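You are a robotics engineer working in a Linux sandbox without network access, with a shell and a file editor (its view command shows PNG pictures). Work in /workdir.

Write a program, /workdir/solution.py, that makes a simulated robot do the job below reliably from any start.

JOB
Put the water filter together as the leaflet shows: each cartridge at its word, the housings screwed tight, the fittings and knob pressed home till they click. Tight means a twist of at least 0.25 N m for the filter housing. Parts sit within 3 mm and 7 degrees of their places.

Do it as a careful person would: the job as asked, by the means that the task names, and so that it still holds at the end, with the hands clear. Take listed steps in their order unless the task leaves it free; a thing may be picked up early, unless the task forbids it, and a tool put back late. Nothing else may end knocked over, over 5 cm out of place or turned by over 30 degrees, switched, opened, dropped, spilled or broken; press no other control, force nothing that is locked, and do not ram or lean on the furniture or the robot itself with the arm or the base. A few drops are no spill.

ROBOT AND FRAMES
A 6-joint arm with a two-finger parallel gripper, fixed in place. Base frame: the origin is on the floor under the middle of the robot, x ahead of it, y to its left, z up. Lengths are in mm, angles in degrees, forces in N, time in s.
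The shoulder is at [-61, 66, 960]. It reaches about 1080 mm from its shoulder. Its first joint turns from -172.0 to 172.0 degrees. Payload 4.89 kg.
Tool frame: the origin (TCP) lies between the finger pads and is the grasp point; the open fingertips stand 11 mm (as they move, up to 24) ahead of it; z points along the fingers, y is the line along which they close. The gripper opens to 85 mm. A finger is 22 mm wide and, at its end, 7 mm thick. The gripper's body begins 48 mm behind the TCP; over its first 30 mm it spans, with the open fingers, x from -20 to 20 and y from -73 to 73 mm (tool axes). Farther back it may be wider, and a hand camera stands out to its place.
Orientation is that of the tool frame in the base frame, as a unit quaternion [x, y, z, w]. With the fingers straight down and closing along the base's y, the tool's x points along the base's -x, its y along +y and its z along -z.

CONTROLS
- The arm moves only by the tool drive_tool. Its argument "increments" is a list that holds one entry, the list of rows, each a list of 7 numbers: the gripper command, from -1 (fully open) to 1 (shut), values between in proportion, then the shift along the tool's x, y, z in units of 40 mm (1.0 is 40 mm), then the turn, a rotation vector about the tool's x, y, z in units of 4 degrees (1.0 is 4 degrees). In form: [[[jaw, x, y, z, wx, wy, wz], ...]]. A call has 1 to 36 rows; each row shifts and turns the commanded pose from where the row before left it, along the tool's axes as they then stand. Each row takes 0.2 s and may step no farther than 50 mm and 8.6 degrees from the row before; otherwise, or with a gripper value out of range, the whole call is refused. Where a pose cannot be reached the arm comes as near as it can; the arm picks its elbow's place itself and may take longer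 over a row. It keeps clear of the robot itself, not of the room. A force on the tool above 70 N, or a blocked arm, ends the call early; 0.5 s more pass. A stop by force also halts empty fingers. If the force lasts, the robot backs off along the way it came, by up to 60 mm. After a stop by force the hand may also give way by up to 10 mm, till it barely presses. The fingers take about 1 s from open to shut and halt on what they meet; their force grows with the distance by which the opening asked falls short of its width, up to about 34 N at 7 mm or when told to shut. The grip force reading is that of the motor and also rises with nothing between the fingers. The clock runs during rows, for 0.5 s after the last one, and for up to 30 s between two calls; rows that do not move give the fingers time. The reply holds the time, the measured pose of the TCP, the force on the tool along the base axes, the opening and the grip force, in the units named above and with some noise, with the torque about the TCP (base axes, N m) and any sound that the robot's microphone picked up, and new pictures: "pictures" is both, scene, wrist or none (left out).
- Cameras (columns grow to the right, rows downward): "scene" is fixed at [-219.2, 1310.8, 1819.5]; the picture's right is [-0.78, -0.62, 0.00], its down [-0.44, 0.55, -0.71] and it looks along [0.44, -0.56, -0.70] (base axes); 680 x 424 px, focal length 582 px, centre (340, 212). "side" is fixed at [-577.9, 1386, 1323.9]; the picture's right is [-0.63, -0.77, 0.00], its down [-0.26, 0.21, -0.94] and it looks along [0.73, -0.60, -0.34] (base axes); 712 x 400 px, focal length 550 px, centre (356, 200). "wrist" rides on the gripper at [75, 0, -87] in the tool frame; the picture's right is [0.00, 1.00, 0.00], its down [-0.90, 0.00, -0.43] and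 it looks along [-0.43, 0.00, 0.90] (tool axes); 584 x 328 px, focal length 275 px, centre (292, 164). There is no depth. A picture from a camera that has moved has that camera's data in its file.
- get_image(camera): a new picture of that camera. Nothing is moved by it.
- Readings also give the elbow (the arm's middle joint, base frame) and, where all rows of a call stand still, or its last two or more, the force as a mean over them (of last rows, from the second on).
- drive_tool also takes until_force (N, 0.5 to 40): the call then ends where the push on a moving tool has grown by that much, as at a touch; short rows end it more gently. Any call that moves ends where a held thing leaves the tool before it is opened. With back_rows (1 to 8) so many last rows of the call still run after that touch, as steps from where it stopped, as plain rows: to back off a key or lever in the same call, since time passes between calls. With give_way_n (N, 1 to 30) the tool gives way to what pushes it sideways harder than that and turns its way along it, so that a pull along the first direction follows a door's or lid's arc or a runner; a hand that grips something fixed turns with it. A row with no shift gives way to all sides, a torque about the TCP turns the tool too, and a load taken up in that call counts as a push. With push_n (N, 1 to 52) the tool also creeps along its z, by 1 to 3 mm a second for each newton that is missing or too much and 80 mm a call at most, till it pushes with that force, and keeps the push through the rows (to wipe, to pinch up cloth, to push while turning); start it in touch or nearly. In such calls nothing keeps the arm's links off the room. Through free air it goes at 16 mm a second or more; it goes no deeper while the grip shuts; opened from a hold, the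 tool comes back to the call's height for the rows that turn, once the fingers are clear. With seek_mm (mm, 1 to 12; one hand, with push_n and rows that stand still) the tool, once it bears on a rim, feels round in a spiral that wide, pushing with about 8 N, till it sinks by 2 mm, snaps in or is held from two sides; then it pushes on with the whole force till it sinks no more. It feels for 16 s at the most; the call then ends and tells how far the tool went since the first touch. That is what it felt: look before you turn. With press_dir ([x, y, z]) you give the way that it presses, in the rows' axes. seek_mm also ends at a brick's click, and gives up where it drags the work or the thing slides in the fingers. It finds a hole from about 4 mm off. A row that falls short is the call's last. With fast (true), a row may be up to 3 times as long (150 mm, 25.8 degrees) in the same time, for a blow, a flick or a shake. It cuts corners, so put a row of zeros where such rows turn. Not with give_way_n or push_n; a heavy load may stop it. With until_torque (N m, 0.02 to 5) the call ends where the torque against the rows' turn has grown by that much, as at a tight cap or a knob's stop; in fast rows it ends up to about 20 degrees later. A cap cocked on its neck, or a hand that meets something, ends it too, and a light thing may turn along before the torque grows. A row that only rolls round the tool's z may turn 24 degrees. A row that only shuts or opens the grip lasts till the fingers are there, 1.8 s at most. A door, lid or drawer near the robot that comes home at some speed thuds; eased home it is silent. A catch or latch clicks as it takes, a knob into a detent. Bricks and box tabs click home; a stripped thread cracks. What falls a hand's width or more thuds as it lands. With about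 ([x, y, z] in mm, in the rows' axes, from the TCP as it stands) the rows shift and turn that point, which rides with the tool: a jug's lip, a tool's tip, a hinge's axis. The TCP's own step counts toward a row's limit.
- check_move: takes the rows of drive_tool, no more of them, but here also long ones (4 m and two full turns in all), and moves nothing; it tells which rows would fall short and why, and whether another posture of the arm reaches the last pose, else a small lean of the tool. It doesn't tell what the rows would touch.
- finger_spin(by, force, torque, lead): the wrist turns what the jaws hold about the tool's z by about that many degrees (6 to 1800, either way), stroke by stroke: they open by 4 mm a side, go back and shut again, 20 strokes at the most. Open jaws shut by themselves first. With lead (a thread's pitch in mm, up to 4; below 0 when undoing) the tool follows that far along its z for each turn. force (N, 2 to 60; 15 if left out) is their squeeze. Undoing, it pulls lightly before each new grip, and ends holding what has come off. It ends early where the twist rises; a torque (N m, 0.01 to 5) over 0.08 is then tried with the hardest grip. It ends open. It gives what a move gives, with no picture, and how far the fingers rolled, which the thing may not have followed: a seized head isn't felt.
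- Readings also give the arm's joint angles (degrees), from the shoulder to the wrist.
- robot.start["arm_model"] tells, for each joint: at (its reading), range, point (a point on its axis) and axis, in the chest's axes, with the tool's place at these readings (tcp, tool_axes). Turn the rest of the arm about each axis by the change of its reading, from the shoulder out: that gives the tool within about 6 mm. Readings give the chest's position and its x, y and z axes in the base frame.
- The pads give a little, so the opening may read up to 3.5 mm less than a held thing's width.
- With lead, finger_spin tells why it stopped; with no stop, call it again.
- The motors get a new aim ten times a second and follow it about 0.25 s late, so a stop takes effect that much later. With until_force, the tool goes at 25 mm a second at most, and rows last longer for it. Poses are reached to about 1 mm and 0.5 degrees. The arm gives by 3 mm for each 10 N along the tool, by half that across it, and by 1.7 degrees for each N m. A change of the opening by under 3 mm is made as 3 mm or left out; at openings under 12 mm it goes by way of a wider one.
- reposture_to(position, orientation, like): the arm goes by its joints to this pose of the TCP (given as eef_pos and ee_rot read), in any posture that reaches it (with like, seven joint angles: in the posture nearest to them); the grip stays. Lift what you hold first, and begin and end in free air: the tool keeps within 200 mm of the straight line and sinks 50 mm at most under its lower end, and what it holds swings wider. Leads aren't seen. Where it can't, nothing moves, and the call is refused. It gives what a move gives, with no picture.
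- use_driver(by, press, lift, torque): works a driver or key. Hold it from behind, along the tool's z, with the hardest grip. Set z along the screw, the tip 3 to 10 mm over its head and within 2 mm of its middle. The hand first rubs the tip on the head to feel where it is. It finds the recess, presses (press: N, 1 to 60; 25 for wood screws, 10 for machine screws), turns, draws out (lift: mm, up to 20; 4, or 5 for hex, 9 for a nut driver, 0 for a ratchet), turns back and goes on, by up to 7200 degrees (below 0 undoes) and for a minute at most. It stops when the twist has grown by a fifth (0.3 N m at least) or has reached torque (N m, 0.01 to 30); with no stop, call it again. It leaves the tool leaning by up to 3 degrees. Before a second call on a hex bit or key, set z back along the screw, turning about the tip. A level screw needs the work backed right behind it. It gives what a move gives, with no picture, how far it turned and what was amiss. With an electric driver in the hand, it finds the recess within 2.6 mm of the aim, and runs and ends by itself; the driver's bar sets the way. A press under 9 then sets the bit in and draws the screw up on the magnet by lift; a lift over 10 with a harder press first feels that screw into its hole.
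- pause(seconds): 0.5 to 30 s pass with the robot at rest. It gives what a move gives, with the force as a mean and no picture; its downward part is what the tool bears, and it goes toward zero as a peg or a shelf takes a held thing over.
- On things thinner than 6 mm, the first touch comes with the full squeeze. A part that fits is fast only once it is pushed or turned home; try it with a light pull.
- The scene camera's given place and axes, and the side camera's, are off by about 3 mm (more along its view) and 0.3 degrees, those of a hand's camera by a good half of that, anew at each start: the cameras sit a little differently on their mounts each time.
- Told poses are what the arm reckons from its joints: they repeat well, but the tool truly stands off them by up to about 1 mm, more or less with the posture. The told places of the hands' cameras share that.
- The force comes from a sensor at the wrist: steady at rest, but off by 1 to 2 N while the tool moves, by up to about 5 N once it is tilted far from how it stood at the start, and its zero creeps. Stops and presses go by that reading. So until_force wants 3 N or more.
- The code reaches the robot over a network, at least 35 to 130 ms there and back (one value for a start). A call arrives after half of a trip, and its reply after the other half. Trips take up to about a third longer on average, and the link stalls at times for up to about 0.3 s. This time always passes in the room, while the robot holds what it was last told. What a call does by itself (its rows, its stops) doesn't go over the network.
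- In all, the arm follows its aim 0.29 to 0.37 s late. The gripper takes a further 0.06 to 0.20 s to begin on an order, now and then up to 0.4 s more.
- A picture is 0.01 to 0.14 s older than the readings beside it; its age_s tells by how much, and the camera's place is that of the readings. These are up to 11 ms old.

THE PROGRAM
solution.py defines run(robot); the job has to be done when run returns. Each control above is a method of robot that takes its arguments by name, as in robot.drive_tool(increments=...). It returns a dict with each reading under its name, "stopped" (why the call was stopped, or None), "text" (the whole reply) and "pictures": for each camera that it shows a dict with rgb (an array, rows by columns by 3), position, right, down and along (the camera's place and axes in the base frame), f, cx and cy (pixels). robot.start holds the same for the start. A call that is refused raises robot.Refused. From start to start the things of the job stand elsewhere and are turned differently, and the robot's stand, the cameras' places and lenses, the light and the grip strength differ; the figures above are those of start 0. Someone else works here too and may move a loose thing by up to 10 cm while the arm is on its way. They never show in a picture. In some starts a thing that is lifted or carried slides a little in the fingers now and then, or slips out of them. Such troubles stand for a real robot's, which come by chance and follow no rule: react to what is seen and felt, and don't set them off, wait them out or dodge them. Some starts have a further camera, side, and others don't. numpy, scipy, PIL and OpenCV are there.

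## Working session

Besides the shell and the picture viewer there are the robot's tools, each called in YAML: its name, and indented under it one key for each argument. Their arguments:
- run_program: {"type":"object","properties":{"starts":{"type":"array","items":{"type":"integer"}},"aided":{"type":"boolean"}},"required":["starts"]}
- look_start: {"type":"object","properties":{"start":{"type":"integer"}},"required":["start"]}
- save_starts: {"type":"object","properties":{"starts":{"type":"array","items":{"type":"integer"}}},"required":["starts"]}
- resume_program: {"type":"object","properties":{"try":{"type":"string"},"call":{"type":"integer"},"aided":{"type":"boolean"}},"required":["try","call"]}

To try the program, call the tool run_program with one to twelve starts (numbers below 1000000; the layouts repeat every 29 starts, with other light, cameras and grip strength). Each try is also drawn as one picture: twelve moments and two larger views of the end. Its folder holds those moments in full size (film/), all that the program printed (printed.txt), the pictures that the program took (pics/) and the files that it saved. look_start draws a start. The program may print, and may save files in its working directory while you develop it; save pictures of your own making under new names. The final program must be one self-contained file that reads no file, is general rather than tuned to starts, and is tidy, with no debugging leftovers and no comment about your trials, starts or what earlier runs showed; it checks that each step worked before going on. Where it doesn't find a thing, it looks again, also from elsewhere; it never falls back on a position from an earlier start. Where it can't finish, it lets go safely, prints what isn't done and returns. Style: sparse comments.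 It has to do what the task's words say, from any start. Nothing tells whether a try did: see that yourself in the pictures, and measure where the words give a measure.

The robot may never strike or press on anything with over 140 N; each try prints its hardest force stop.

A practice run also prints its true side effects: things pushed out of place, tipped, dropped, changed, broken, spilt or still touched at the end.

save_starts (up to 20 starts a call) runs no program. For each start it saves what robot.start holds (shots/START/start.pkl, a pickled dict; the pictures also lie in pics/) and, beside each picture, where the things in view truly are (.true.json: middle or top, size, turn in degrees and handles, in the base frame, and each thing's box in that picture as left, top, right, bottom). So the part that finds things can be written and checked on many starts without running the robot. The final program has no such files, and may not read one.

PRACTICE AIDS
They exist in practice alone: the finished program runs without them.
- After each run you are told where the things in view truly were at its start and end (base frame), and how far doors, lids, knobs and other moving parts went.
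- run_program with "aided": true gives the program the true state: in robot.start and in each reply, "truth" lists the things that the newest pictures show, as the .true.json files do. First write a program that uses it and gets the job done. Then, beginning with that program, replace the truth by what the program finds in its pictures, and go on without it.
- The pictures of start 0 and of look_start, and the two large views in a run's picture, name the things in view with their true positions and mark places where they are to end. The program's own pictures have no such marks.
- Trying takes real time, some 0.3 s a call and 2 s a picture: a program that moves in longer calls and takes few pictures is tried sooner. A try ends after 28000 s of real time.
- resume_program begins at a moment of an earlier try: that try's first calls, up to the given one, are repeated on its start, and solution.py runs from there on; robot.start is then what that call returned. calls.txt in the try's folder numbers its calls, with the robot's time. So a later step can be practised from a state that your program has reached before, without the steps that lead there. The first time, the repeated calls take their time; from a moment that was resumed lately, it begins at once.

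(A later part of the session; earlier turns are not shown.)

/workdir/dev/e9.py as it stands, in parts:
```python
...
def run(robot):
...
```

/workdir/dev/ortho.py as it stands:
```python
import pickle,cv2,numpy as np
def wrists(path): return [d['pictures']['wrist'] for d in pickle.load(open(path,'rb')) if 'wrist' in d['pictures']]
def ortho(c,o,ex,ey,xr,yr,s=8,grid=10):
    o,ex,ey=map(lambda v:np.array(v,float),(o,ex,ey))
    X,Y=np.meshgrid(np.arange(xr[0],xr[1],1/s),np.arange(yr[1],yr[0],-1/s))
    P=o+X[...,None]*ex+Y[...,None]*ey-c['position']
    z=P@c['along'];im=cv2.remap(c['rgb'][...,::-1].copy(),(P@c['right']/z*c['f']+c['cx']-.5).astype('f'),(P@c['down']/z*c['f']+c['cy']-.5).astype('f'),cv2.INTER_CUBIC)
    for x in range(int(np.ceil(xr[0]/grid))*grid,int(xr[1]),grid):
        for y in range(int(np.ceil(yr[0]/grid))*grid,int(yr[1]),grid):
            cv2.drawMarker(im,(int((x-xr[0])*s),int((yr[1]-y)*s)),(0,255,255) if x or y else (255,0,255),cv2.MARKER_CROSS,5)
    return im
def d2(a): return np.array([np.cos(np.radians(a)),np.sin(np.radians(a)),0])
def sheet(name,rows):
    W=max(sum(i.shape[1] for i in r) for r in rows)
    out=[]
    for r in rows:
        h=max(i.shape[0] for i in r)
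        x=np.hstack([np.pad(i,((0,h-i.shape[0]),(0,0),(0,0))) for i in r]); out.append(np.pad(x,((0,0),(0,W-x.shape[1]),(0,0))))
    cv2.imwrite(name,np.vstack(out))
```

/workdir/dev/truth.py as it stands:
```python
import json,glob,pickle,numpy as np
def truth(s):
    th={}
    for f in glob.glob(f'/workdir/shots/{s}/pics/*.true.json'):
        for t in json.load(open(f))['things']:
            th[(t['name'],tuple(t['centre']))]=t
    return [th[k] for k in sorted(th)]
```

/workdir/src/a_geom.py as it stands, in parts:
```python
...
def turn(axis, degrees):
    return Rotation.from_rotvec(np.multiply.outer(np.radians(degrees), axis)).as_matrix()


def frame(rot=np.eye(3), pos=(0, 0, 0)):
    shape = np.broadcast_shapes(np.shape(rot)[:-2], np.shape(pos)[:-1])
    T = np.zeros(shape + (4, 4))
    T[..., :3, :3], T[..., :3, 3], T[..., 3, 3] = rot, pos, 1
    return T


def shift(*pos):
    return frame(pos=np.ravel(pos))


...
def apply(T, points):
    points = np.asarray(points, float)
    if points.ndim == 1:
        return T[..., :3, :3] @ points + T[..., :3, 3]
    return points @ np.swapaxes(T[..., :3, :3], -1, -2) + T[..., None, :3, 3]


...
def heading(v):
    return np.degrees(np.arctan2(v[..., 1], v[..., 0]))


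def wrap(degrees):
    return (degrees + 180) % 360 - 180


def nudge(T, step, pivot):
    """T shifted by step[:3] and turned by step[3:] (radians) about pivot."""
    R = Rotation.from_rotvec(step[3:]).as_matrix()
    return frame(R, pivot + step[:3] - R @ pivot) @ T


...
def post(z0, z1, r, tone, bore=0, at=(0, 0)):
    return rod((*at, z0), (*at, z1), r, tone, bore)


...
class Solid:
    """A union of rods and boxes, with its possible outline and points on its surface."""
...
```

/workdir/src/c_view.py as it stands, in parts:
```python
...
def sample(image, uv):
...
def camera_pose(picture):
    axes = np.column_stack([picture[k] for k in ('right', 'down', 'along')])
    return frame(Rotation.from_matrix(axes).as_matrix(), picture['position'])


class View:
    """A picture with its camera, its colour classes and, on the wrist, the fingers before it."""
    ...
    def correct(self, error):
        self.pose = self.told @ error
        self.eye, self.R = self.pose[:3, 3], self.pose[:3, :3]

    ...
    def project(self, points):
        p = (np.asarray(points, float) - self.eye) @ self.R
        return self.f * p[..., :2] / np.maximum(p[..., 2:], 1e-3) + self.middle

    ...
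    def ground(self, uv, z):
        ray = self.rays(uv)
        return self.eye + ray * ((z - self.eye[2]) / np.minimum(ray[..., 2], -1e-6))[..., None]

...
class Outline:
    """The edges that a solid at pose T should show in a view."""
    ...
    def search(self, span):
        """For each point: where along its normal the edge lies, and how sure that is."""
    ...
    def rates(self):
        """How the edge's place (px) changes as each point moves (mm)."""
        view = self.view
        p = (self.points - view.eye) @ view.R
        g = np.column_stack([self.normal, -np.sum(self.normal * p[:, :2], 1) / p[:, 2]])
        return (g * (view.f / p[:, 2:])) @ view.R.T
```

resume_program:
  try: "010_start0"
  call: 92
  aided: true

```text
start 0: the program ran to its end; ended at 327 s after 123 calls; force stops 1, the hardest at 70 N; side effects: none; picture: runs/014_start0/film.png
truly, at the start (base frame, mm): filter base middle [416.0, 556.0, 767.0], turned -91.0 degrees; housing seal middle [283.0, 648.0, 755.0], turned -90.0 degrees; silt cartridge middle [501.0, 748.0, 783.0], turned -12.0 degrees; housing seal middle [283.0, 560.0, 755.0], turned -90.0 degrees; carbon cartridge middle [259.0, 729.0, 783.0], turned 12.0 degrees; housing seal middle [283.0, 472.0, 755.0], turned -90.0 degrees; mineral cartridge middle [425.0, 746.0, 783.0], turned -101.0 degrees; link tube middle [550.0, 570.0, 763.0], turned 7.0 degrees; link tube middle [546.0, 442.0, 763.0], turned -20.0 degrees; filter housing middle [280.0, 848.0, 768.0], turned 126.0 degrees; filter housing middle [406.0, 868.0, 768.0], turned -74.0 degrees; filter housing middle [537.0, 866.0, 768.0], turned 50.0 degrees; inlet elbow middle [560.0, 162.0, 748.0], turned 125.0 degrees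; drain stopper middle [555.0, 509.0, 748.0], turned 143.0 degrees; pressure gauge middle [545.0, 645.0, 758.0], turned 11.0 degrees; filter spout middle [331.0, 311.0, 749.0], turned -128.0 degrees
truly, at the end (base frame, mm): filter base middle [416.0, 556.0, 767.0], turned -91.0 degrees; housing seal middle [286.0, 648.0, 755.0], turned -105.0 degrees; silt cartridge middle [449.0, 642.0, 811.0], turned -11.0 degrees; housing seal middle [449.0, 556.0, 771.0], turned -90.0 degrees; carbon cartridge middle [448.0, 556.0, 811.0], turned 13.0 degrees; housing seal middle [447.0, 469.0, 771.0], turned -89.0 degrees; mineral cartridge middle [447.0, 470.0, 811.0], turned -101.0 degrees; link tube middle [373.0, 504.0, 791.0], turned 89.0 degrees; link tube middle [375.0, 612.0, 791.0], turned 89.0 degrees; filter housing middle [448.0, 556.0, 829.0], turned -178.0 degrees; filter housing middle [406.0, 868.0, 768.0], turned -74.0 degrees; filter housing middle [537.0, 866.0, 768.0], turned 50.0 degrees; inlet elbow middle [376.0, 679.0, 788.0], turned 91.0 degrees; drain stopper middle [555.0, 509.0, 748.0], turned 143.0 degrees; pressure gauge middle [545.0, 645.0, 758.0], turned 11.0 degrees; filter spout middle [372.0, 451.0, 832.0], turned 176.0 degrees
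 2 [357.8 678.6 811.9] [0.5, 1.1, -0.7] [-0.19, -0.02, -0.06] 33.3 ['heard: pop']
wz 2 [357.7 678.8 814. ] [0.9, 1.2, -0.6] [-0.21, 0.05, -0.08] 33.3 
wz -4 [357.9 678.7 810.7] [0.1, 1.0, -0.6] [-0.17, -0.04, -0.04] 33.3 
grip 45 44.8 0.0 F [0.4, 1.0, -0.3] 
go [358.  678.7 869.7] err [-0.4  0.  -0.2] 0.0 F [0.4, 1.3, -0.8] M [-0.2, -0.03, -0.08] w 44.8 0.0 
   truth inlet elbow [-121.8  -41.5   48. ] 91.0 0 [769.0, 807.0]
SPOUT
grip 30 29.4 0.0 F [0.6, 1.4, -0.9] 
go [357.7 678.8 950. ] err [-0.1  0.   0.4] 0.11 F [0.9, 1.3, -0.5] M [-0.18, 0.06, -0.09] w 29.4 0.0 
go [316.1 329.1 950. ] err [ 0.9  0.3 -0.9] 0.36 F [-0.1, 0.4, 0.3] M [-0.06, 0.01, 0.01] w 29.4 0.2 
go [316.1 329.1 766.5] err [-0.1 -1.1  0.3] 0.23 F [0.0, 0.2, 0.5] M [-0.03, -0.01, 0.03] w 29.4 0.1 
grip 0 9.0 34.0 F [0.2, -0.3, 0.0] 
go [315.7 327.8 950. ] err [-0.2  0.   0.2] 0.0 F [0.0, -0.4, -0.6] M [0.08, 0.02, -0.01] w 9.0 33.7 
go [300.1 759.7 950. ] err [ 0.   0.  -0.6] 0.51 F [0.1, 0.0, 0.3] M [-0.01, 0.0, 0.02] w 9.0 34.0 
go [300.1 759.7 767. ] err [-0.2  1.8 -0.1] 0.36 F [-0.2, -0.4, -0.7] M [0.05, -0.03, 0.01] w 9.0 33.8 
grip 30 30.4 0.1 F [0.5, 0.3, 0.0] 
go [299.7 761.7 846.3] err [ 0.  -0.5  0.6] 0.16 F [0.5, 0.0, 0.0] M [0.02, 0.09, 0.0] w 30.4 0.1 
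go [295.6 759.7 826. ] err [ 0.1 -0.3 -0.3] 0.32 F [0.5, 1.3, -1.1] M [-0.21, -0.05, -0.08] w 30.4 0.1 
go [295.6 759.7 766. ] err [ 0.2 -0.2 -0.2] 0.29 F [1.0, 1.0, -0.2] M [-0.17, 0.09, -0.03] w 30.4 0.1 
grip 0 9.0 33.7 F [1.1, 0.8, 0.2] 
go [295.7 759.4 940. ] err [ 0.  -0.4  0.2] 0.26 F [0.9, 1.3, -1.1] M [-0.2, 0.04, -0.1] w 9.0 33.3 
go [355.2 429.4 940. ] err [-0.3  0.5 -0.5] 0.2 F [1.3, 1.8, -1.5] M [-0.26, 0.04, -0.16] w 9.0 33.3 
go [355.2 429.4 841.6] err [ 0.2  0.8 -0.4] 0.4 F [1.0, 0.9, -1.1] M [-0.17, 0.05, -0.04] w 9.0 33.5 
   truth filter spout [110.2 -39.8 110. ] 176.0 1 [786.0, 914.0]
go [355.2 429.4 825.6] err [ 0.8 -0.8  6.5] 0.32 F [2.0, -0.7, -2.7] M [-0.38, -0.04, -0.18] w 9.0 33.4 ['stopped in row 8: the force on the tool changed by as much as was aske']
go [355.2 429.4 815.6] err [ 0.3 -0.6 15.1] 0.3 F [1.3, 0.0, -1.4] M [-0.16, 0.02, -0.03] w 9.0 33.9 ['stopped in row 3: the force on the tool changed by as much as was aske']
   truth filter spout [111.2 -39.8  99. ] 176.0 1 [775.0, 903.0]
grip 30 29.4 0.1 F [1.0, 1.0, -0.3] 
go [304.5 435.9 879.2] err [ 0.5 -0.3  0.2] 0.16 F [0.8, 1.4, -1.0] M [-0.24, -0.01, -0.13] w 29.4 0.1 
   truth filter spout [106.3 -41.9  92. ] 176.0 6 [765.0, 899.0]
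T 327.1
```

```bash
cd /workdir && grep -av '^go.*w [0-9.]* [0-9.]* $' runs/014_start0/printed.txt | cut -c1-110
```

```text
grip 56 56.3 0.0 F [-0.4, -0.1, 0.3] 
grip 0 41.9 32.8 F [-0.3, -0.3, 0.2] 
go [374.4 611.2 796.5] err [-0.6  0.3  8.3] 0.16 F [-0.3, -0.2, 0.4] M [0.04, 0.0, 0.01] w 41.9 32.8 ['stopped
   truth link tube [-54.8 -41.4  51. ] 90.0 0 [768.0, 814.0]
wz -2.5 [373.8 611.4 804.8] [-1.1, -1.3, 4.5] [0.03, -0.01, 0.0] 41.9 
wz -2.5 [373.8 611.5 804.8] [-2.5, -2.6, 11.1] [-0.02, -0.02, -0.03] 41.9 
wz -2.5 [373.8 611.5 804.7] [-3.1, -3.8, 15.2] [-0.04, 0.02, -0.04] 41.9 
wz -2.5 [373.9 611.6 804.3] [-3.4, -4.3, 20.8] [-0.18, 0.06, -0.05] 41.9 
wz 10.0 [373.9 611.5 804.4] [-0.4, -0.4, 1.3] [0.04, 0.0, 0.0] 41.9 
wz 2 [373.9 611.3 806.3] [-0.3, 0.0, 0.2] [0.01, -0.02, 0.02] 41.9 
wz 2 [373.8 611.3 808.1] [-0.1, -0.3, -0.2] [0.07, 0.0, -0.01] 41.9 
wz -4 [374.  611.5 804.7] [-0.6, -0.5, -0.1] [0.07, -0.06, 0.03] 41.9 
go [372.7 503.2 796.5] err [-0.3 -0.3  7.7] 0.15 F [-0.7, 0.8, 0.2] M [-0.03, 0.0, 0.01] w 41.9 33.4 ['stopped
   truth link tube [ 54.2 -41.7  51. ] 90.0 1 [768.0, 814.0]
wz -2.5 [372.6 503.2 804.2] [-3.0, -1.6, 5.3] [-0.07, 0.06, -0.03] 41.9 
wz -2.5 [372.6 503.2 804.1] [-3.8, 0.8, 12.0] [-0.14, 0.12, -0.03] 41.9 
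wz -2.5 [372.6 503.2 804.1] [-4.8, -0.2, 16.8] [-0.12, 0.11, -0.03] 41.9 
wz -2.5 [372.6 503.2 802.6] [-4.5, -1.5, 20.2] [-0.02, 0.1, -0.02] 41.9 
wz 10.0 [372.8 503.1 803.4] [-0.2, -0.1, 0.5] [0.04, -0.01, 0.02] 41.9 
wz 2 [372.6 503.  806.1] [-0.3, -0.1, 0.2] [0.02, -0.02, 0.0] 41.9 
wz 2 [372.7 503.2 807.8] [0.3, 0.0, 0.0] [0.02, 0.05, -0.01] 41.9 
wz -4 [372.5 503.2 804.4] [-0.2, 0.1, -0.3] [0.02, -0.02, 0.01] 41.9 
grip 56 56.3 0.0 F [-0.4, -0.7, -0.4] 
grip 0 41.9 33.4 F [0.2, -0.2, 0.5] 
go [374.4 611.2 796.5] err [-0.1 -0.2  7.7] 0.27 F [0.1, -0.1, 1.2] M [0.04, 0.03, 0.01] w 41.9 33.6 ['stopped
   truth link tube [ 53.2 -41.7  51. ] 89.0 0 [768.0, 814.0]
   truth link tube [-54.8 -41.4  51. ] 89.0 0 [768.0, 814.0]
wz -2.5 [374.3 611.  804.2] [-0.5, -0.9, 5.0] [0.04, 0.05, 0.01] 41.9 
wz -2.5 [374.4 611.1 804.1] [-1.8, -2.4, 11.4] [-0.01, 0.04, 0.02] 41.9 
wz -2.5 [374.5 611.2 804.1] [-2.0, -3.4, 15.8] [-0.02, 0.12, 0.01] 41.9 
wz -2.5 [374.9 611.3 803.7] [-2.5, -4.6, 22.1] [-0.09, 0.07, 0.02] 41.9 
wz 10.0 [374.4 610.9 803.8] [1.4, 0.1, 1.1] [0.12, 0.0, 0.01] 41.9 
wz 2 [374.6 610.9 805.8] [0.7, -0.3, -0.3] [0.13, 0.0, 0.03] 41.9 
wz 2 [374.5 610.8 808. ] [0.1, -0.1, 0.0] [0.07, -0.01, -0.01] 41.9 
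wz -4 [374.6 610.9 803.9] [-0.4, -0.2, 0.2] [0.06, -0.07, 0.0] 41.9 
grip 56 56.3 0.1 F [-0.4, -0.6, 0.4] 
KNOB
grip 0 25.9 33.9 F [0.1, -0.2, 0.2] 
go [372.  459.3 792. ] err [-0.2 -0.4 19.9] 0.46 F [-0.4, -1.0, 0.2] M [0.08, -0.05, 0.0] w 25.9 32.7 ['stoppe
grip 34 33.9 0.1 F [-0.6, -3.1, 2.9] 
grip 0 0.0 27.5 F [-0.2, -0.3, -0.1] 
go [372.  459.3 804.3] err [0.1 0.2 7.9] 0.41 F [0.0, -0.2, 1.1] M [0.03, -0.01, 0.0] w 0.0 23.7 ['stopped in 
wz -2.5 [372.1 459.6 812.1] [-0.4, -0.5, 5.5] [-0.01, 0.04, 0.02] 0.0 
wz -2.5 [372.2 459.7 811.9] [-1.7, -2.1, 12.8] [-0.04, 0.1, 0.02] 0.0 
wz -2.5 [372.2 459.5 810.6] [-2.5, -2.5, 13.3] [-0.01, 0.03, 0.02] 0.0 ['heard: snap']
wz 7.5 [372.2 459.5 811.4] [-0.2, -0.5, 0.2] [0.09, -0.02, 0.01] 0.0 
grip 34 33.9 0.0 F [-0.3, -0.4, 0.0] 
go [372.  459.3 800. ] err [-0.3  0.1  5.8] 1.07 F [-0.5, -0.3, 4.0] M [0.07, 0.03, 0.01] w 35.5 0.2 ['stopped
grip 0 0.0 26.8 F [-0.1, -0.9, 3.2] ['stopped in row 1: the held thing left the tool; the commanded pose is ']
wz 2 [371.7 457.8 812.5] [0.4, -0.6, -0.2] [0.09, 0.07, 0.01] 0.0 
wz 2 [371.6 458.  814.9] [-0.1, 0.1, -0.4] [-0.01, -0.01, -0.01] 0.0 
wz -4 [371.8 458.  810.9] [0.1, -0.1, 0.3] [0.01, 0.02, 0.02] 0.0 
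grip 34 33.9 0.1 F [0.1, -3.4, 3.1] 
ELBOW
grip 50 51.2 0.0 F [0.4, -3.5, 2.8] 
grip 0 32.6 33.6 F [-0.1, -0.5, 0.0] 
grip 50 50.6 0.0 F [-0.1, -0.3, -0.1] 
grip 0 33.3 33.9 F [0.9, 0.9, -0.2] 
   truth inlet elbow [-121.8  -40.5   67. ] 92.0 1 [788.0, 827.0]
go [357.8 679.  802.8] err [ 0.1 -0.1  7.7] 0.2 F [0.4, 1.4, -0.1] M [-0.23, 0.01, -0.09] w 33.3 33.9 ['stoppe
   truth inlet elbow [-121.8  -41.5   48. ] 92.0 1 [769.0, 808.0]
wz -2.5 [357.9 679.  810.2] [0.5, 0.6, 4.4] [-0.21, -0.1, -0.11] 33.3 
wz -2.5 [357.7 679.  810. ] [0.3, -0.6, 8.7] [-0.2, -0.12, -0.12] 33.3 
wz -2.5 [357.8 679.3 809.8] [0.6, -1.4, 13.0] [-0.19, -0.1, -0.14] 33.3 
wz -2.5 [357.5 678.5 808.7] [0.3, -4.4, 17.1] [-0.25, -0.24, -0.12] 33.3 ['heard: snap']
wz 10.0 [357.8 678.5 809. ] [-1.3, -0.7, -2.3] [-0.2, -0.07, -0.12] 33.3 
wz 2 [357.8 678.6 811.9] [0.5, 1.1, -0.7] [-0.19, -0.02, -0.06] 33.3 ['heard: pop']
wz 2 [357.7 678.8 814. ] [0.9, 1.2, -0.6] [-0.21, 0.05, -0.08] 33.3 
wz -4 [357.9 678.7 810.7] [0.1, 1.0, -0.6] [-0.17, -0.04, -0.04] 33.3 
grip 45 44.8 0.0 F [0.4, 1.0, -0.3] 
   truth inlet elbow [-121.8  -41.5   48. ] 91.0 0 [769.0, 807.0]
SPOUT
grip 30 29.4 0.0 F [0.6, 1.4, -0.9] 
grip 0 9.0 34.0 F [0.2, -0.3, 0.0] 
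grip 30 30.4 0.1 F [0.5, 0.3, 0.0] 
grip 0 9.0 33.7 F [1.1, 0.8, 0.2] 
   truth filter spout [110.2 -39.8 110. ] 176.0 1 [786.0, 914.0]
go [355.2 429.4 825.6] err [ 0.8 -0.8  6.5] 0.32 F [2.0, -0.7, -2.7] M [-0.38, -0.04, -0.18] w 9.0 33.4 ['stop
go [355.2 429.4 815.6] err [ 0.3 -0.6 15.1] 0.3 F [1.3, 0.0, -1.4] M [-0.16, 0.02, -0.03] w 9.0 33.9 ['stopped
   truth filter spout [111.2 -39.8  99. ] 176.0 1 [775.0, 903.0]
grip 30 29.4 0.1 F [1.0, 1.0, -0.3] 
   truth filter spout [106.3 -41.9  92. ] 176.0 6 [765.0, 899.0]
T 327.1
```

```bash
cd /workdir && python3 - <<'E'
import pickle,numpy as np,cv2,sys
sys.path.insert(0,'dev')
from truth import *
ims=[]
for s in range(40):
    st=pickle.load(open(f'shots/{s}/start.pkl','rb'))
    b=[t for t in truth(s) if t['name']=='filter base'][0]
    if s<10 or s>36: print(s,st['eef_pos'],st['ee_rot'],st['chest position'],st['joint angles'],st['arm_model']['point'][0],b['centre'][:2],b['yaw'],list(st['pictures']),st['pictures']['wrist']['f'],st['pictures']['wrist']['rgb'].shape)
    if s in (1,4,12,21,25,27,6,7):
        ims.append(np.vstack([cv2.resize(st['pictures'][k]['rgb'][...,::-1],(400,h),interpolation=cv2.INTER_AREA) for k,h in (('scene',250),('wrist',225))]))
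cv2.imwrite('dev/m1.png',np.vstack([np.hstack(ims[:4]),np.hstack(ims[4:])]))
print({tuple(np.round(pickle.load(open(f'shots/{s}/start.pkl','rb'))['chest position'],-1)) for s in range(40)})
E
```

```text
0 [170.2, 486.3, 1060.1] [0.0, 1.0, 0.0, 0.0] [0.1, -0.1, 959.8] [61.6, -0.4, 0.0, 102.6, 102.2, 90.0, 61.7] [60.0, 0.0, 0.0] [416.0, 556.0] -91.0 ['scene', 'wrist', 'side'] 274.7 (328, 584, 3)
1 [307.9, -392.6, 1086.1] [0.0, 1.0, 0.0, 0.0] [-0.0, 0.0, 959.8] [-74.5, -5.9, 0.0, 103.9, 98.0, 90.0, -74.5] [60.0, 0.0, 0.0] [478.0, -464.0] -178.0 ['scene', 'wrist', 'side'] 274.7 (328, 584, 3)
2 [222.7, 473.3, 1089.1] [0.001, 1.0, -0.002, 0.0] [-0.1, -0.1, 960.1] [55.6, -0.7, 0.0, 98.6, 97.7, 90.1, 55.6] [60.0, 0.0, 0.0] [427.0, 560.0] -90.0 ['scene', 'wrist', 'side'] 274.7 (328, 584, 3)
3 [200.1, -399.8, 1007.9] [0.0, 1.0, 0.0, 0.0] [-0.0, 0.1, 959.6] [-89.1, -9.2, 0.0, 118.5, 109.3, 90.0, -89.1] [60.0, 0.0, 0.0] [469.0, -458.0] -179.0 ['scene', 'wrist', 'side'] 274.7 (328, 584, 3)
4 [554.2, 81.1, 1025.9] [-0.001, 1.0, 0.0, 0.0] [0.1, 0.1, 960.1] [-6.2, 1.1, 0.0, 106.2, 107.4, 90.0, -6.2] [60.0, 0.0, 0.0] [410.0, 394.0] -92.0 ['scene', 'wrist', 'side'] 274.7 (328, 584, 3)
5 [186.5, -528.0, 1024.7] [0.0, 1.0, 0.0, -0.001] [0.1, -0.1, 960.1] [-90.7, 7.0, 0.0, 100.1, 107.1, 90.1, -90.7] [60.0, 0.0, 0.0] [442.0, -525.0] 179.0 ['scene', 'wrist', 'side'] 274.7 (328, 584, 3)
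6 [204.7, -577.3, 1082.6] [0.0, 1.0, 0.0, 0.0] [-0.1, 0.0, 959.9] [-89.0, 12.4, 0.0, 85.0, 97.4, 90.0, -88.9] [60.0, 0.0, 0.0] [484.0, -525.0] 180.0 ['scene', 'wrist', 'side'] 274.7 (328, 584, 3)
7 [357.1, 491.8, 985.5] [-0.001, 1.0, 0.0, 0.0] [-0.0, 0.0, 960.0] [45.4, 13.0, 0.0, 99.0, 112.0, 90.0, 45.3] [60.0, 0.0, 0.0] [413.0, 492.0] -88.0 ['scene', 'wrist', 'side'] 274.7 (328, 584, 3)
8 [428.9, -63.4, 1054.8] [0.0, 1.0, 0.001, 0.0] [0.1, -0.2, 960.0] [-30.8, -18.8, 0.0, 118.4, 99.6, 90.0, -30.8] [60.0, 0.0, 0.0] [509.0, -579.0] 180.0 ['scene', 'wrist', 'side'] 274.7 (328, 584, 3)
9 [430.8, -397.0, 1084.4] [0.0, 1.0, 0.0, 0.0] [-0.0, 0.2, 960.0] [-61.2, 5.2, 0.0, 93.1, 98.4, 90.0, -61.2] [60.0, 0.0, 0.0] [462.0, -497.0] 179.0 ['scene', 'wrist', 'side'] 274.7 (328, 584, 3)
37 [331.9, -428.7, 1033.9] [-0.001, 1.0, -0.001, 0.001] [-0.0, -0.1, 960.0] [-72.9, 1.7, 0.0, 104.4, 106.2, 90.0, -73.0] [60.0, 0.0, 0.0] [509.0, -579.0] 180.0 ['scene', 'wrist', 'side'] 274.7 (328, 584, 3)
38 [620.0, -93.8, 1053.9] [0.0, 1.0, -0.001, -0.001] [-0.1, -0.1, 959.9] [-23.1, 9.3, 0.0, 93.0, 102.3, 90.1, -23.1] [60.0, 0.0, 0.0] [462.0, -497.0] 179.0 ['scene', 'wrist', 'side'] 274.7 (328, 584, 3)
39 [351.0, -386.0, 1033.3] [-0.001, 1.0, 0.0, 0.0] [0.0, -0.0, 960.2] [-69.1, -1.6, 0.0, 107.9, 106.3, 90.1, -69.2] [60.0, 0.0, 0.0] [394.0, -457.0] 178.0 ['scene', 'wrist', 'side'] 274.7 (328, 584, 3)
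{(np.float64(0.0), np.float64(-0.0), np.float64(960.0))}
```

View /workdir/dev/m1.png

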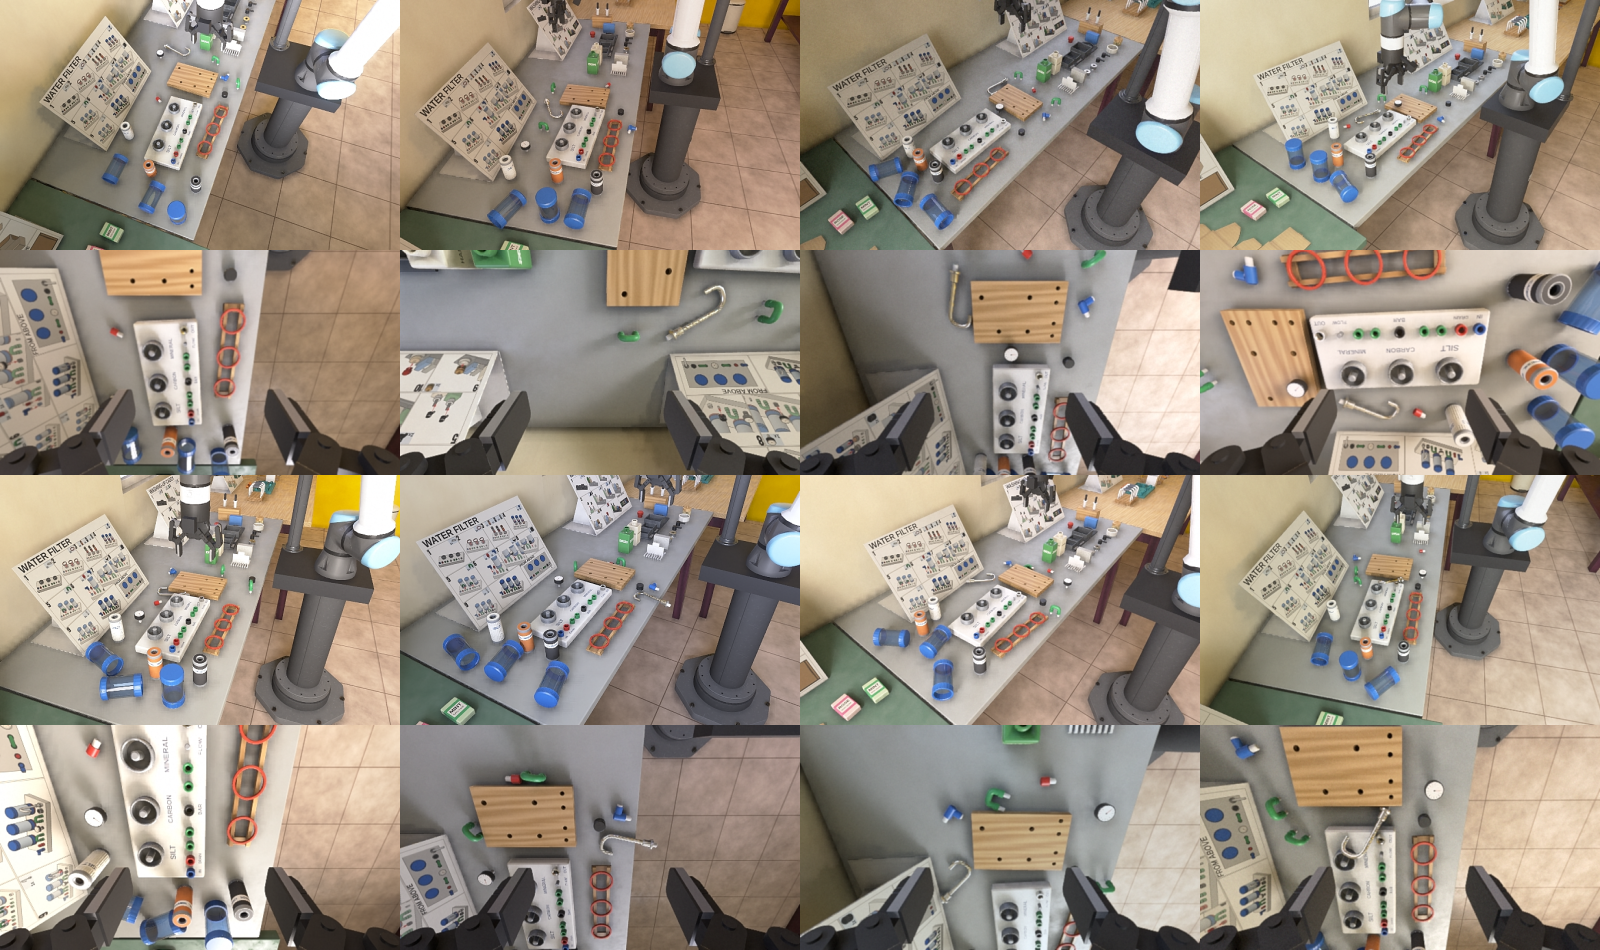

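```bash
cd /workdir && cat > src/d_arm.py <<'E'


# ---------------------------------------------------------------- the arm

HUB = np.array([60., 0, 960])
UPPER_ARM, FOREARM, SIDESTEP, WRIST, HAND = 425, 392, 134, 100, 242
DOWN = np.diag([-1., 1, -1])
ROW_SHIFT, ROW_TURN = 47, 8.2


class Posture:
    """The elbow-up posture for tool poses T."""

    def __init__(self, T):
        self.T = T
        self.centre = T[..., :3, 3] - HAND * T[..., :3, 2]
        w = self.centre - HUB
        rho = np.maximum(np.hypot(w[..., 0], w[..., 1]), SIDESTEP + 1)
        slew = heading(w) - np.degrees(np.arcsin(SIDESTEP / rho))
        R = turn(Z, slew)
        M = np.swapaxes(R, -1, -2) @ T[..., :3, :3] @ DOWN
        pitch = np.arctan2(M[..., 0, 2], M[..., 2, 2])
        self.angles = np.stack([slew, np.degrees(pitch), -np.degrees(np.arcsin(np.clip(M[..., 1, 2], -1, 1))),
                                np.degrees(np.arctan2(M[..., 1, 0], M[..., 1, 1]))], -1)
        self.out, self.side = R[..., 0], R[..., 1]
        self.run = np.sqrt(rho ** 2 - SIDESTEP ** 2) - WRIST * np.cos(pitch)
        self.rise = w[..., 2] + WRIST * np.sin(pitch)
        self.span = np.hypot(self.run, self.rise)

    def links(self):
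        """Points along the forearm, then along the wrist."""
        span = np.clip(self.span, 60, UPPER_ARM + FOREARM)
        lift = np.arctan2(self.rise, self.run) + np.arccos(
            np.clip((UPPER_ARM ** 2 + span ** 2 - FOREARM ** 2) / (2 * UPPER_ARM * span), -1, 1))
        elbow = HUB + UPPER_ARM * (np.cos(lift)[..., None] * self.out + np.sin(lift)[..., None] * Z)
        end = HUB + self.run[..., None] * self.out + self.rise[..., None] * Z
        knee = end + SIDESTEP * self.side
        points = [elbow + t * (end - elbow) for t in np.linspace(0, 1, 9)]
        points += [end + t * (knee - end) for t in (.33, .66, 1)]
        points += [knee + t * (self.centre - knee) for t in (-.2, .5, 1)]
        return np.stack(points + [self.centre - 20 * self.T[..., :3, 2]], -2)

    def possible(self):
        slew, pitch, yaw, roll = np.moveaxis(self.angles, -1, 0)
        parts = apply(self.T, [(0, 0, 0), (0, 0, -80), (70, 0, -100), (0, 0, -150)])
        gap = np.linalg.norm(parts[..., None, :] - self.links()[..., None, :9, :], axis=-1).min((-1, -2))
        return ((self.span < 808) & (self.span > 190) & (self.run > 140) & (np.abs(slew) < 160) & (gap > 118)
                & (pitch > -100) & (pitch < 85) & (np.abs(yaw) < 68) & (np.abs(roll) < 170))


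def orientation(angles):
    slew, pitch, yaw, roll = np.moveaxis(angles, -1, 0)
    return turn(Z, slew) @ turn(Y, pitch) @ turn(X, yaw) @ turn(Z, roll) @ DOWN


def between(A, B, step=ROW_SHIFT, twist=ROW_TURN):
    """Poses from after A to B: the tool goes straight and the wrist keeps within its joints' ranges."""
    a, b = Posture(A).angles, Posture(B).angles
    way = B[:3, 3] - A[:3, 3]
    slight = Rotation.from_matrix(A[:3, :3].T @ B[:3, :3])
    n = max(1, int(np.ceil(np.linalg.norm(way) / step)))
    while True:
        t = (np.arange(n + 1) / n)[:, None]
        if slight.magnitude() < .2 and abs(a[3] - b[3]) < 180:
            R = A[:3, :3] @ Rotation.from_rotvec(t * slight.as_rotvec()).as_matrix()
        else:
            R = orientation(a + t * (b - a))
        worst = np.degrees(Rotation.from_matrix(np.swapaxes(R[:-1], 1, 2) @ R[1:]).magnitude().max())
        if worst <= twist:
            return frame(R, A[:3, 3] + t * way)[1:]
        n = max(n + 1, int(n * worst / twist))


def moved(T, *way):
    return shift(*way) @ T


class Arm:
    """Drives the tool through poses and keeps track of where it has been told to be."""

    def __init__(self, robot):
        self.robot, self.heard = robot, []
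        self.read(robot.start)
        self.aim, self.jaws = self.pose.copy(), self.opening
        self.mount = inv(self.pose) @ camera_pose(robot.start['pictures']['wrist'])

    def read(self, reply):
        self.reply = reply
        self.pose = frame(Rotation.from_quat(reply['ee_rot']).as_matrix(), reply['eef_pos'])
        self.opening, self.stopped = reply['opening'], reply.get('stopped')
        self.force = np.array(reply.get('mean force', reply['ft_force']), float)
        self.moment = np.array(reply['moment'], float)
        self.heard += [line for line in reply.get('text', '').split('\n') if line.startswith('heard')]

    def follow(self, steps, look=False, loaded=False, **options):
        """Run through steps, each a pose or an opening of the jaws. False if that was cut short."""
        rows, aims, aim = [], [], self.aim
        for step in steps:
            if np.ndim(step):
                delta, aim = inv(aim) @ step, step
            else:
                delta, self.jaws = np.eye(4), float(np.clip(step, 0, 85))
            rows.append([1 - 2 * self.jaws / 85, *(delta[:3, 3] / 40).tolist(),
                         *(Rotation.from_matrix(delta[:3, :3]).as_rotvec(degrees=True) / 4).tolist()])
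            aims.append(aim)
        for first in range(0, len(rows), 36):
            last = min(first + 36, len(rows))
            shown = {'pictures': 'wrist'} if look and last == len(rows) else {}
            self.read(self.robot.drive_tool(increments=[rows[first:last]], **shown, **options))
            self.aim = aims[last - 1]
            off = inv(self.aim) @ self.pose
            lag, twist = off[:3, 3], Rotation.from_matrix(off[:3, :3]).as_rotvec()
            if self.stopped:
                self.aim = self.pose.copy()
                return False
            if loaded:
                continue
            if np.linalg.norm(lag) > 4 or np.linalg.norm(twist) > .05:
                self.aim = self.pose.copy()
                return False
            self.aim = self.aim @ frame(Rotation.from_rotvec(.25 * twist).as_matrix(), .25 * lag)
        return True

    def line(self, T, step=ROW_SHIFT, **options):
        return self.follow(list(between(self.aim, T, step)), **options)

    def grip(self, width, **options):
        return self.follow([width], **options)

    def view(self):
        picture = (self.reply.get('pictures') or {}).get('wrist')
        return View(picture or self.robot.get_image(camera='wrist')['pictures']['wrist'], self.mount, self.opening)
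E
cat > src/e_parts.py <<'E'


# ---------------------------------------------------------------- the kit

TABLE = 740
DECK, NECK_TOP, PORT_TOP = 28, 46, 40
NECKS, NECK_Y, PORT_Y = (-86, 0, 86), 32, -42
PORTS = {-130: 'blue', -100: 'red', -68: 'green', -40: 'green', 0: 'black', 40: 'green', 68: 'green', 130: 'metal'}


def base_pieces():
    pieces = box((-145.8, -68.5, 0), (145.8, 68.5, 27.7), 'white') + post(27.7, 40.6, 3.9, 'grey', at=(98, PORT_Y))
    for x in NECKS:
        at = (x, NECK_Y)
        pieces += post(27.7, 44.3, 23.6, 'grey', at=at) + post(44.3, 44.35, 20.1, 'hole', at=at)
        pieces += post(44.3, 51.5, 6.7, 'grey', at=at)
    for x, tone in PORTS.items():
        pieces += post(27.7, 39.4, 7.8 if tone == 'green' else 8.8, tone, at=(x, PORT_Y))
    return pieces


BASE = Solid(base_pieces())
E
cat > src/f_find.py <<'E'


def fit(solid, T, views, spans, others=(), prior=None, camera=False):
    """Draw the outline onto the pictures' edges. spans: how far to search (px) in each round.

    prior: a pose, a pivot and a 6 x 6 weight that hold the fit to it. With camera, the hand
    camera's mounting error is fitted too and the views are corrected for it.
    """
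    for span in spans:
        pivot = T[:3, 3] if prior is None else apply(T @ inv(prior[0]), prior[1])
        A, b = np.diag([1e-2] * 3 + [3.] * 3 + [.05] * 3 + [1e4] * 3), np.zeros(12)
        for view in views:
            edges = Outline(view, solid, T, others)
            if len(edges) < 3:
                continue
            miss, weight = edges.search(span)
            rate = edges.rates()
            J = np.hstack([rate, np.cross(edges.points - pivot, rate),
                           -rate @ view.R, -np.cross(edges.points - view.eye, rate) @ view.R])
            weight = weight / (1 + (3 * miss / span) ** 2)
            A += J.T @ (J * weight[:, None])
            b += J.T @ (weight * miss)
        if prior is not None:
            A[:6, :6] += prior[2]
            b[:6] += prior[2] @ np.r_[prior[1] - pivot, Rotation.from_matrix(prior[0][:3, :3] @ T[:3, :3].T).as_rotvec()]
        n = 12 if camera else 6
        step = np.linalg.solve(A[:n, :n], b[:n])
        T = nudge(T, step[:6], pivot)
        for view in views if camera else ():
            view.correct(view.error @ nudge(np.eye(4), step[6:], np.zeros(3)))
    return T


def level(T, pivot=None, slack=0.01):
    """A prior that lets a pose slide and turn on its support, and leave it by about slack (mm)."""
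    firm = 1 / slack ** 2
    return T, T[:3, 3] if pivot is None else pivot, np.diag([0, 0, firm, 400 * firm, 400 * firm, 0])


def match(solid, T, view, others=(), span=1.2):
    """The share of the expected outline that the view shows, and how long that outline is."""
    edges = Outline(view, solid, T, others)
    if len(edges) < 3:
        return 0, 0
    miss, weight = edges.search(span)
    return float(np.mean(weight * (np.abs(miss) < span))), len(edges)


def base_guesses(view):
    """Poses of the base at which the row of coloured ports fits a view, the best first."""
    count, _, stats, middles = cv2.connectedComponentsWithStats((view.tones[TONE['green']] > .4).astype(np.uint8))
    spots = view.ground(middles[1:][stats[1:, cv2.CC_STAT_AREA] < 900], TABLE + 35)
    spots = spots[np.linalg.norm(spots - HUB, axis=1) < 1100]
    if not len(spots):
        return []
    R = turn(Z, np.arange(0, 360, 1.5))
    T = np.concatenate([frame(R, spots[:, None] - R @ (x, PORT_Y, 35)).reshape(-1, 4, 4) for x in (-40, 40)])
    score = 0
    for x, tone in PORTS.items():
        if tone != 'metal':
            blurred = cv2.dilate(view.tones[TONE[tone]], np.ones((3, 3)))
            score = score + sample(blurred, view.project(apply(T, (x, PORT_Y, 35)))) / 7
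    slab = [(x, y, DECK) for x in (-135, -43, 43, 135) for y in (-15, 20, 55)]
    score = score * sample(view.tones[TONE['white']], view.project(apply(T, slab))).mean(1)
    return [T[i] for i in np.argsort(-score)[:2] if score[i] > .35]


def find_base(views):
    best, found = .3, None
    for view in views:
        for T in base_guesses(view):
            T = fit(BASE, T, [view], (5, 4, 3, 2), prior=level(T))
            share, length = match(BASE, T, view, span=2)
            if share > best and length > 150:
                best, found = share, T
    return found
E
sed -i 's/        self.pose = self.told @ error/        self.error, self.pose = error, self.told @ error/' src/c_view.py
cat > dev/lib.py <<'E'
import glob,pickle,sys,time
sys.path.insert(0,'/workdir/dev')
for f in sorted(glob.glob('/workdir/src/*.py')): exec(compile(open(f).read(),f,'exec'))
from truth import truth
from ortho import sheet
np.set_printoptions(suppress=True,precision=2,linewidth=160)
def start(s): return pickle.load(open(f'/workdir/shots/{s}/start.pkl','rb'))
_st=start(0)
MOUNT=inv(frame(Rotation.from_quat(_st['ee_rot']).as_matrix(),_st['eef_pos']))@camera_pose(_st['pictures']['wrist'])
E
cat > dev/t1.py <<'E'
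from lib import *
for s in range(40):
    st=start(s);b=[t for t in truth(s) if t['name']=='filter base'][0];out=[]
    for k,p in st['pictures'].items():
        t=time.time();v=View(p,MOUNT if k=='wrist' else None);T=find_base([v])
        out.append(f'{k} -' if T is None else f"{k} {(T[:2,3]-b['centre'][:2]).round(0)} {wrap(heading(T[:3,0])-b['yaw']):.0f} {match(BASE,T,v,span=2)[0]:.2f} {time.time()-t:.1f}s")
    r=min((np.hypot(t['centre'][0]-60,t['centre'][1]),t['name'][-6:]) for t in truth(s))
    print(s,' | '.join(out),round(r[0]),r[1])
E
python3 dev/t1.py
```

```text
0 scene [-1.  6.] 0 0.93 0.8s | wrist [-0.  1.] -1 0.90 0.6s | side [-11.   9.] 0 0.85 0.3s 413  spout
1 scene [ 5. -4.] 1 0.91 0.5s | wrist [-1.  0.] 1 0.83 0.5s | side [1. 3.] 0 0.86 0.4s 313 k tube
2 scene [-1.  6.] 0 0.94 0.6s | wrist [-1. -0.] 0 0.91 0.4s | side [1. 6.] 0 0.85 0.3s 331  spout
3 scene [-0. -3.] -0 0.93 0.3s | wrist [ 9. -0.] -1 0.42 0.5s | side [-2. 83.] 178 0.41 0.3s 308 k tube
4 scene [3. 0.] -0 0.94 0.3s | wrist - | side [ 3. 10.] -0 0.76 0.4s 302 topper
5 scene [1. 0.] -1 0.94 0.3s | wrist [0. 0.] -0 0.91 0.4s | side [ 4. -3.] -0 0.86 0.4s 443 g seal
6 scene [ 4. -3.] -0 0.93 0.3s | wrist [ 2. -1.] -0 0.85 0.4s | side [0. 2.] -0 0.82 0.4s 403 k tube
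7 scene [13. -4.] 0 0.91 0.4s | wrist [-2.  2.] 1 0.77 0.5s | side [-1.  2.] 0 0.86 0.4s 332  elbow
8 scene [ -9. -10.] -0 0.93 1.3s | wrist - | side [ 8. -4.] 0 0.80 0.3s 496 topper
9 scene [-4. -1.] -1 0.95 0.3s | wrist [-1. -0.] -0 0.80 0.3s | side [ 2. -0.] -0 0.80 0.3s 351 topper
10 scene [6. 3.] -0 0.94 0.3s | wrist [-3.  0.] -0 0.81 0.4s | side [-7.  0.] -0 0.83 0.4s 303  elbow
11 scene [-3.  5.] -1 0.95 0.6s | wrist [ 2. -1.] -0 0.83 0.4s | side [-17.  -5.] -0 0.87 0.4s 449 g seal
12 scene [0. 5.] -0 0.93 0.4s | wrist [-0. -2.] -0 0.85 0.5s | side [-4.  1.] -0 0.78 0.4s 332 k tube
13 scene [2. 1.] -0 0.88 0.4s | wrist [0. 2.] -1 0.76 0.3s | side [-1.  0.] -1 0.91 0.4s 471 k tube
14 scene [-12.   1.] -0 0.91 0.4s | wrist [ 0. -0.] 0 0.78 0.4s | side [10. -2.] 0 0.77 0.3s 470  spout
15 scene [-1.  3.] 1 0.93 0.3s | wrist - | side [ 1. 10.] 0 0.68 0.3s 358  elbow
16 scene [ 3. -5.] -0 0.93 0.3s | wrist - | side [ 3. -2.] -0 0.89 0.3s 368 k tube
17 scene [-2.  2.] 0 0.94 0.3s | wrist - | side - 293  elbow
18 scene [ 1. -1.] -0 0.90 0.3s | wrist [-0. -1.] 0 0.86 0.3s | side [-3. -3.] -0 0.86 0.3s 370 k tube
19 scene [-2. -6.] 0 0.86 0.6s | wrist [0. 1.] -0 0.88 0.2s | side [-17.  -7.] -0 0.72 0.3s 430  elbow
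20 scene [1. 5.] -0 0.90 1.2s | wrist - | side [10. -3.] 0 0.75 0.3s 432 topper
21 scene [ 2. -1.] -0 0.94 0.4s | wrist [ 5. -0.] 0 0.82 0.3s | side [-1.  2.] -0 0.84 0.3s 416  elbow
22 scene [4. 0.] -0 0.92 0.4s | wrist [2. 1.] 0 0.83 0.5s | side [ 1. -4.] 0 0.92 0.4s 348  elbow
23 scene [-0.  4.] -0 0.94 0.4s | wrist - | side [10. -3.] 0 0.83 0.4s 368  spout
24 scene [3. 6.] -0 0.91 0.3s | wrist [2. 1.] 0 0.88 0.4s | side [ 8. -4.] 0 0.81 0.3s 458  spout
25 scene [-5. -4.] -0 0.91 0.3s | wrist [ 0. -2.] -0 0.76 0.3s | side [0. 0.] -0 0.83 0.3s 448  gauge
26 scene [-6. -4.] -1 0.93 0.4s | wrist - | side [3. 5.] -0 0.82 0.3s 331  spout
27 scene [ 3. -1.] 0 0.91 0.3s | wrist [ 1. -0.] 1 0.82 0.3s | side [-7. -1.] 0 0.73 0.3s 360 topper
28 scene [-5.  6.] -1 0.93 0.8s | wrist [-24.  -2.] -1 0.41 0.2s | side [-10.  -6.] -1 0.83 0.3s 387  spout
29 scene [8. 3.] 0 0.92 0.6s | wrist [3. 1.] 0 0.90 0.4s | side [ 3. -4.] -0 0.87 0.3s 413  spout
30 scene [-3.  2.] 1 0.91 0.4s | wrist [1. 2.] 1 0.83 0.5s | side [-19.  -7.] 0 0.80 0.4s 313 k tube
31 scene [-9.  8.] -0 0.91 0.3s | wrist [-0. -1.] 0 0.80 0.3s | side [  2. -12.] -0 0.78 0.6s 331  spout
32 scene [-1. -2.] -0 0.92 0.9s | wrist [-0.  1.] -0 0.85 0.3s | side [-19. -16.] -1 0.68 0.3s 308 k tube
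33 scene [ 2. -3.] -0 0.92 0.5s | wrist [1. 0.] -0 0.85 0.3s | side [3. 2.] -0 0.77 0.3s 302 topper
34 scene [ 7. -5.] -0 0.95 0.3s | wrist [-0. -1.] -0 0.87 0.3s | side [ 0. -2.] -0 0.81 0.3s 443 g seal
35 scene [-1. -4.] -0 0.90 0.3s | wrist [-1. -1.] -0 0.84 0.2s | side [2. 3.] -0 0.77 0.3s 403 k tube
36 scene [-3. -9.] 0 0.93 0.3s | wrist - | side [-1.  8.] 0 0.81 0.3s 332  elbow
37 scene [ 8. -7.] 0 0.87 0.3s | wrist [ 4. -5.] -0 0.87 0.4s | side [-9. -4.] -0 0.84 0.3s 496 topper
38 scene [4. 0.] -0 0.93 0.4s | wrist - | side [-1. -6.] -1 0.71 0.4s 351 topper
39 scene [4. 6.] -1 0.95 0.3s | wrist [ 1. -0.] 0 0.88 0.3s | side [ 1. -0.] -0 0.65 0.3s 303  elbow
```

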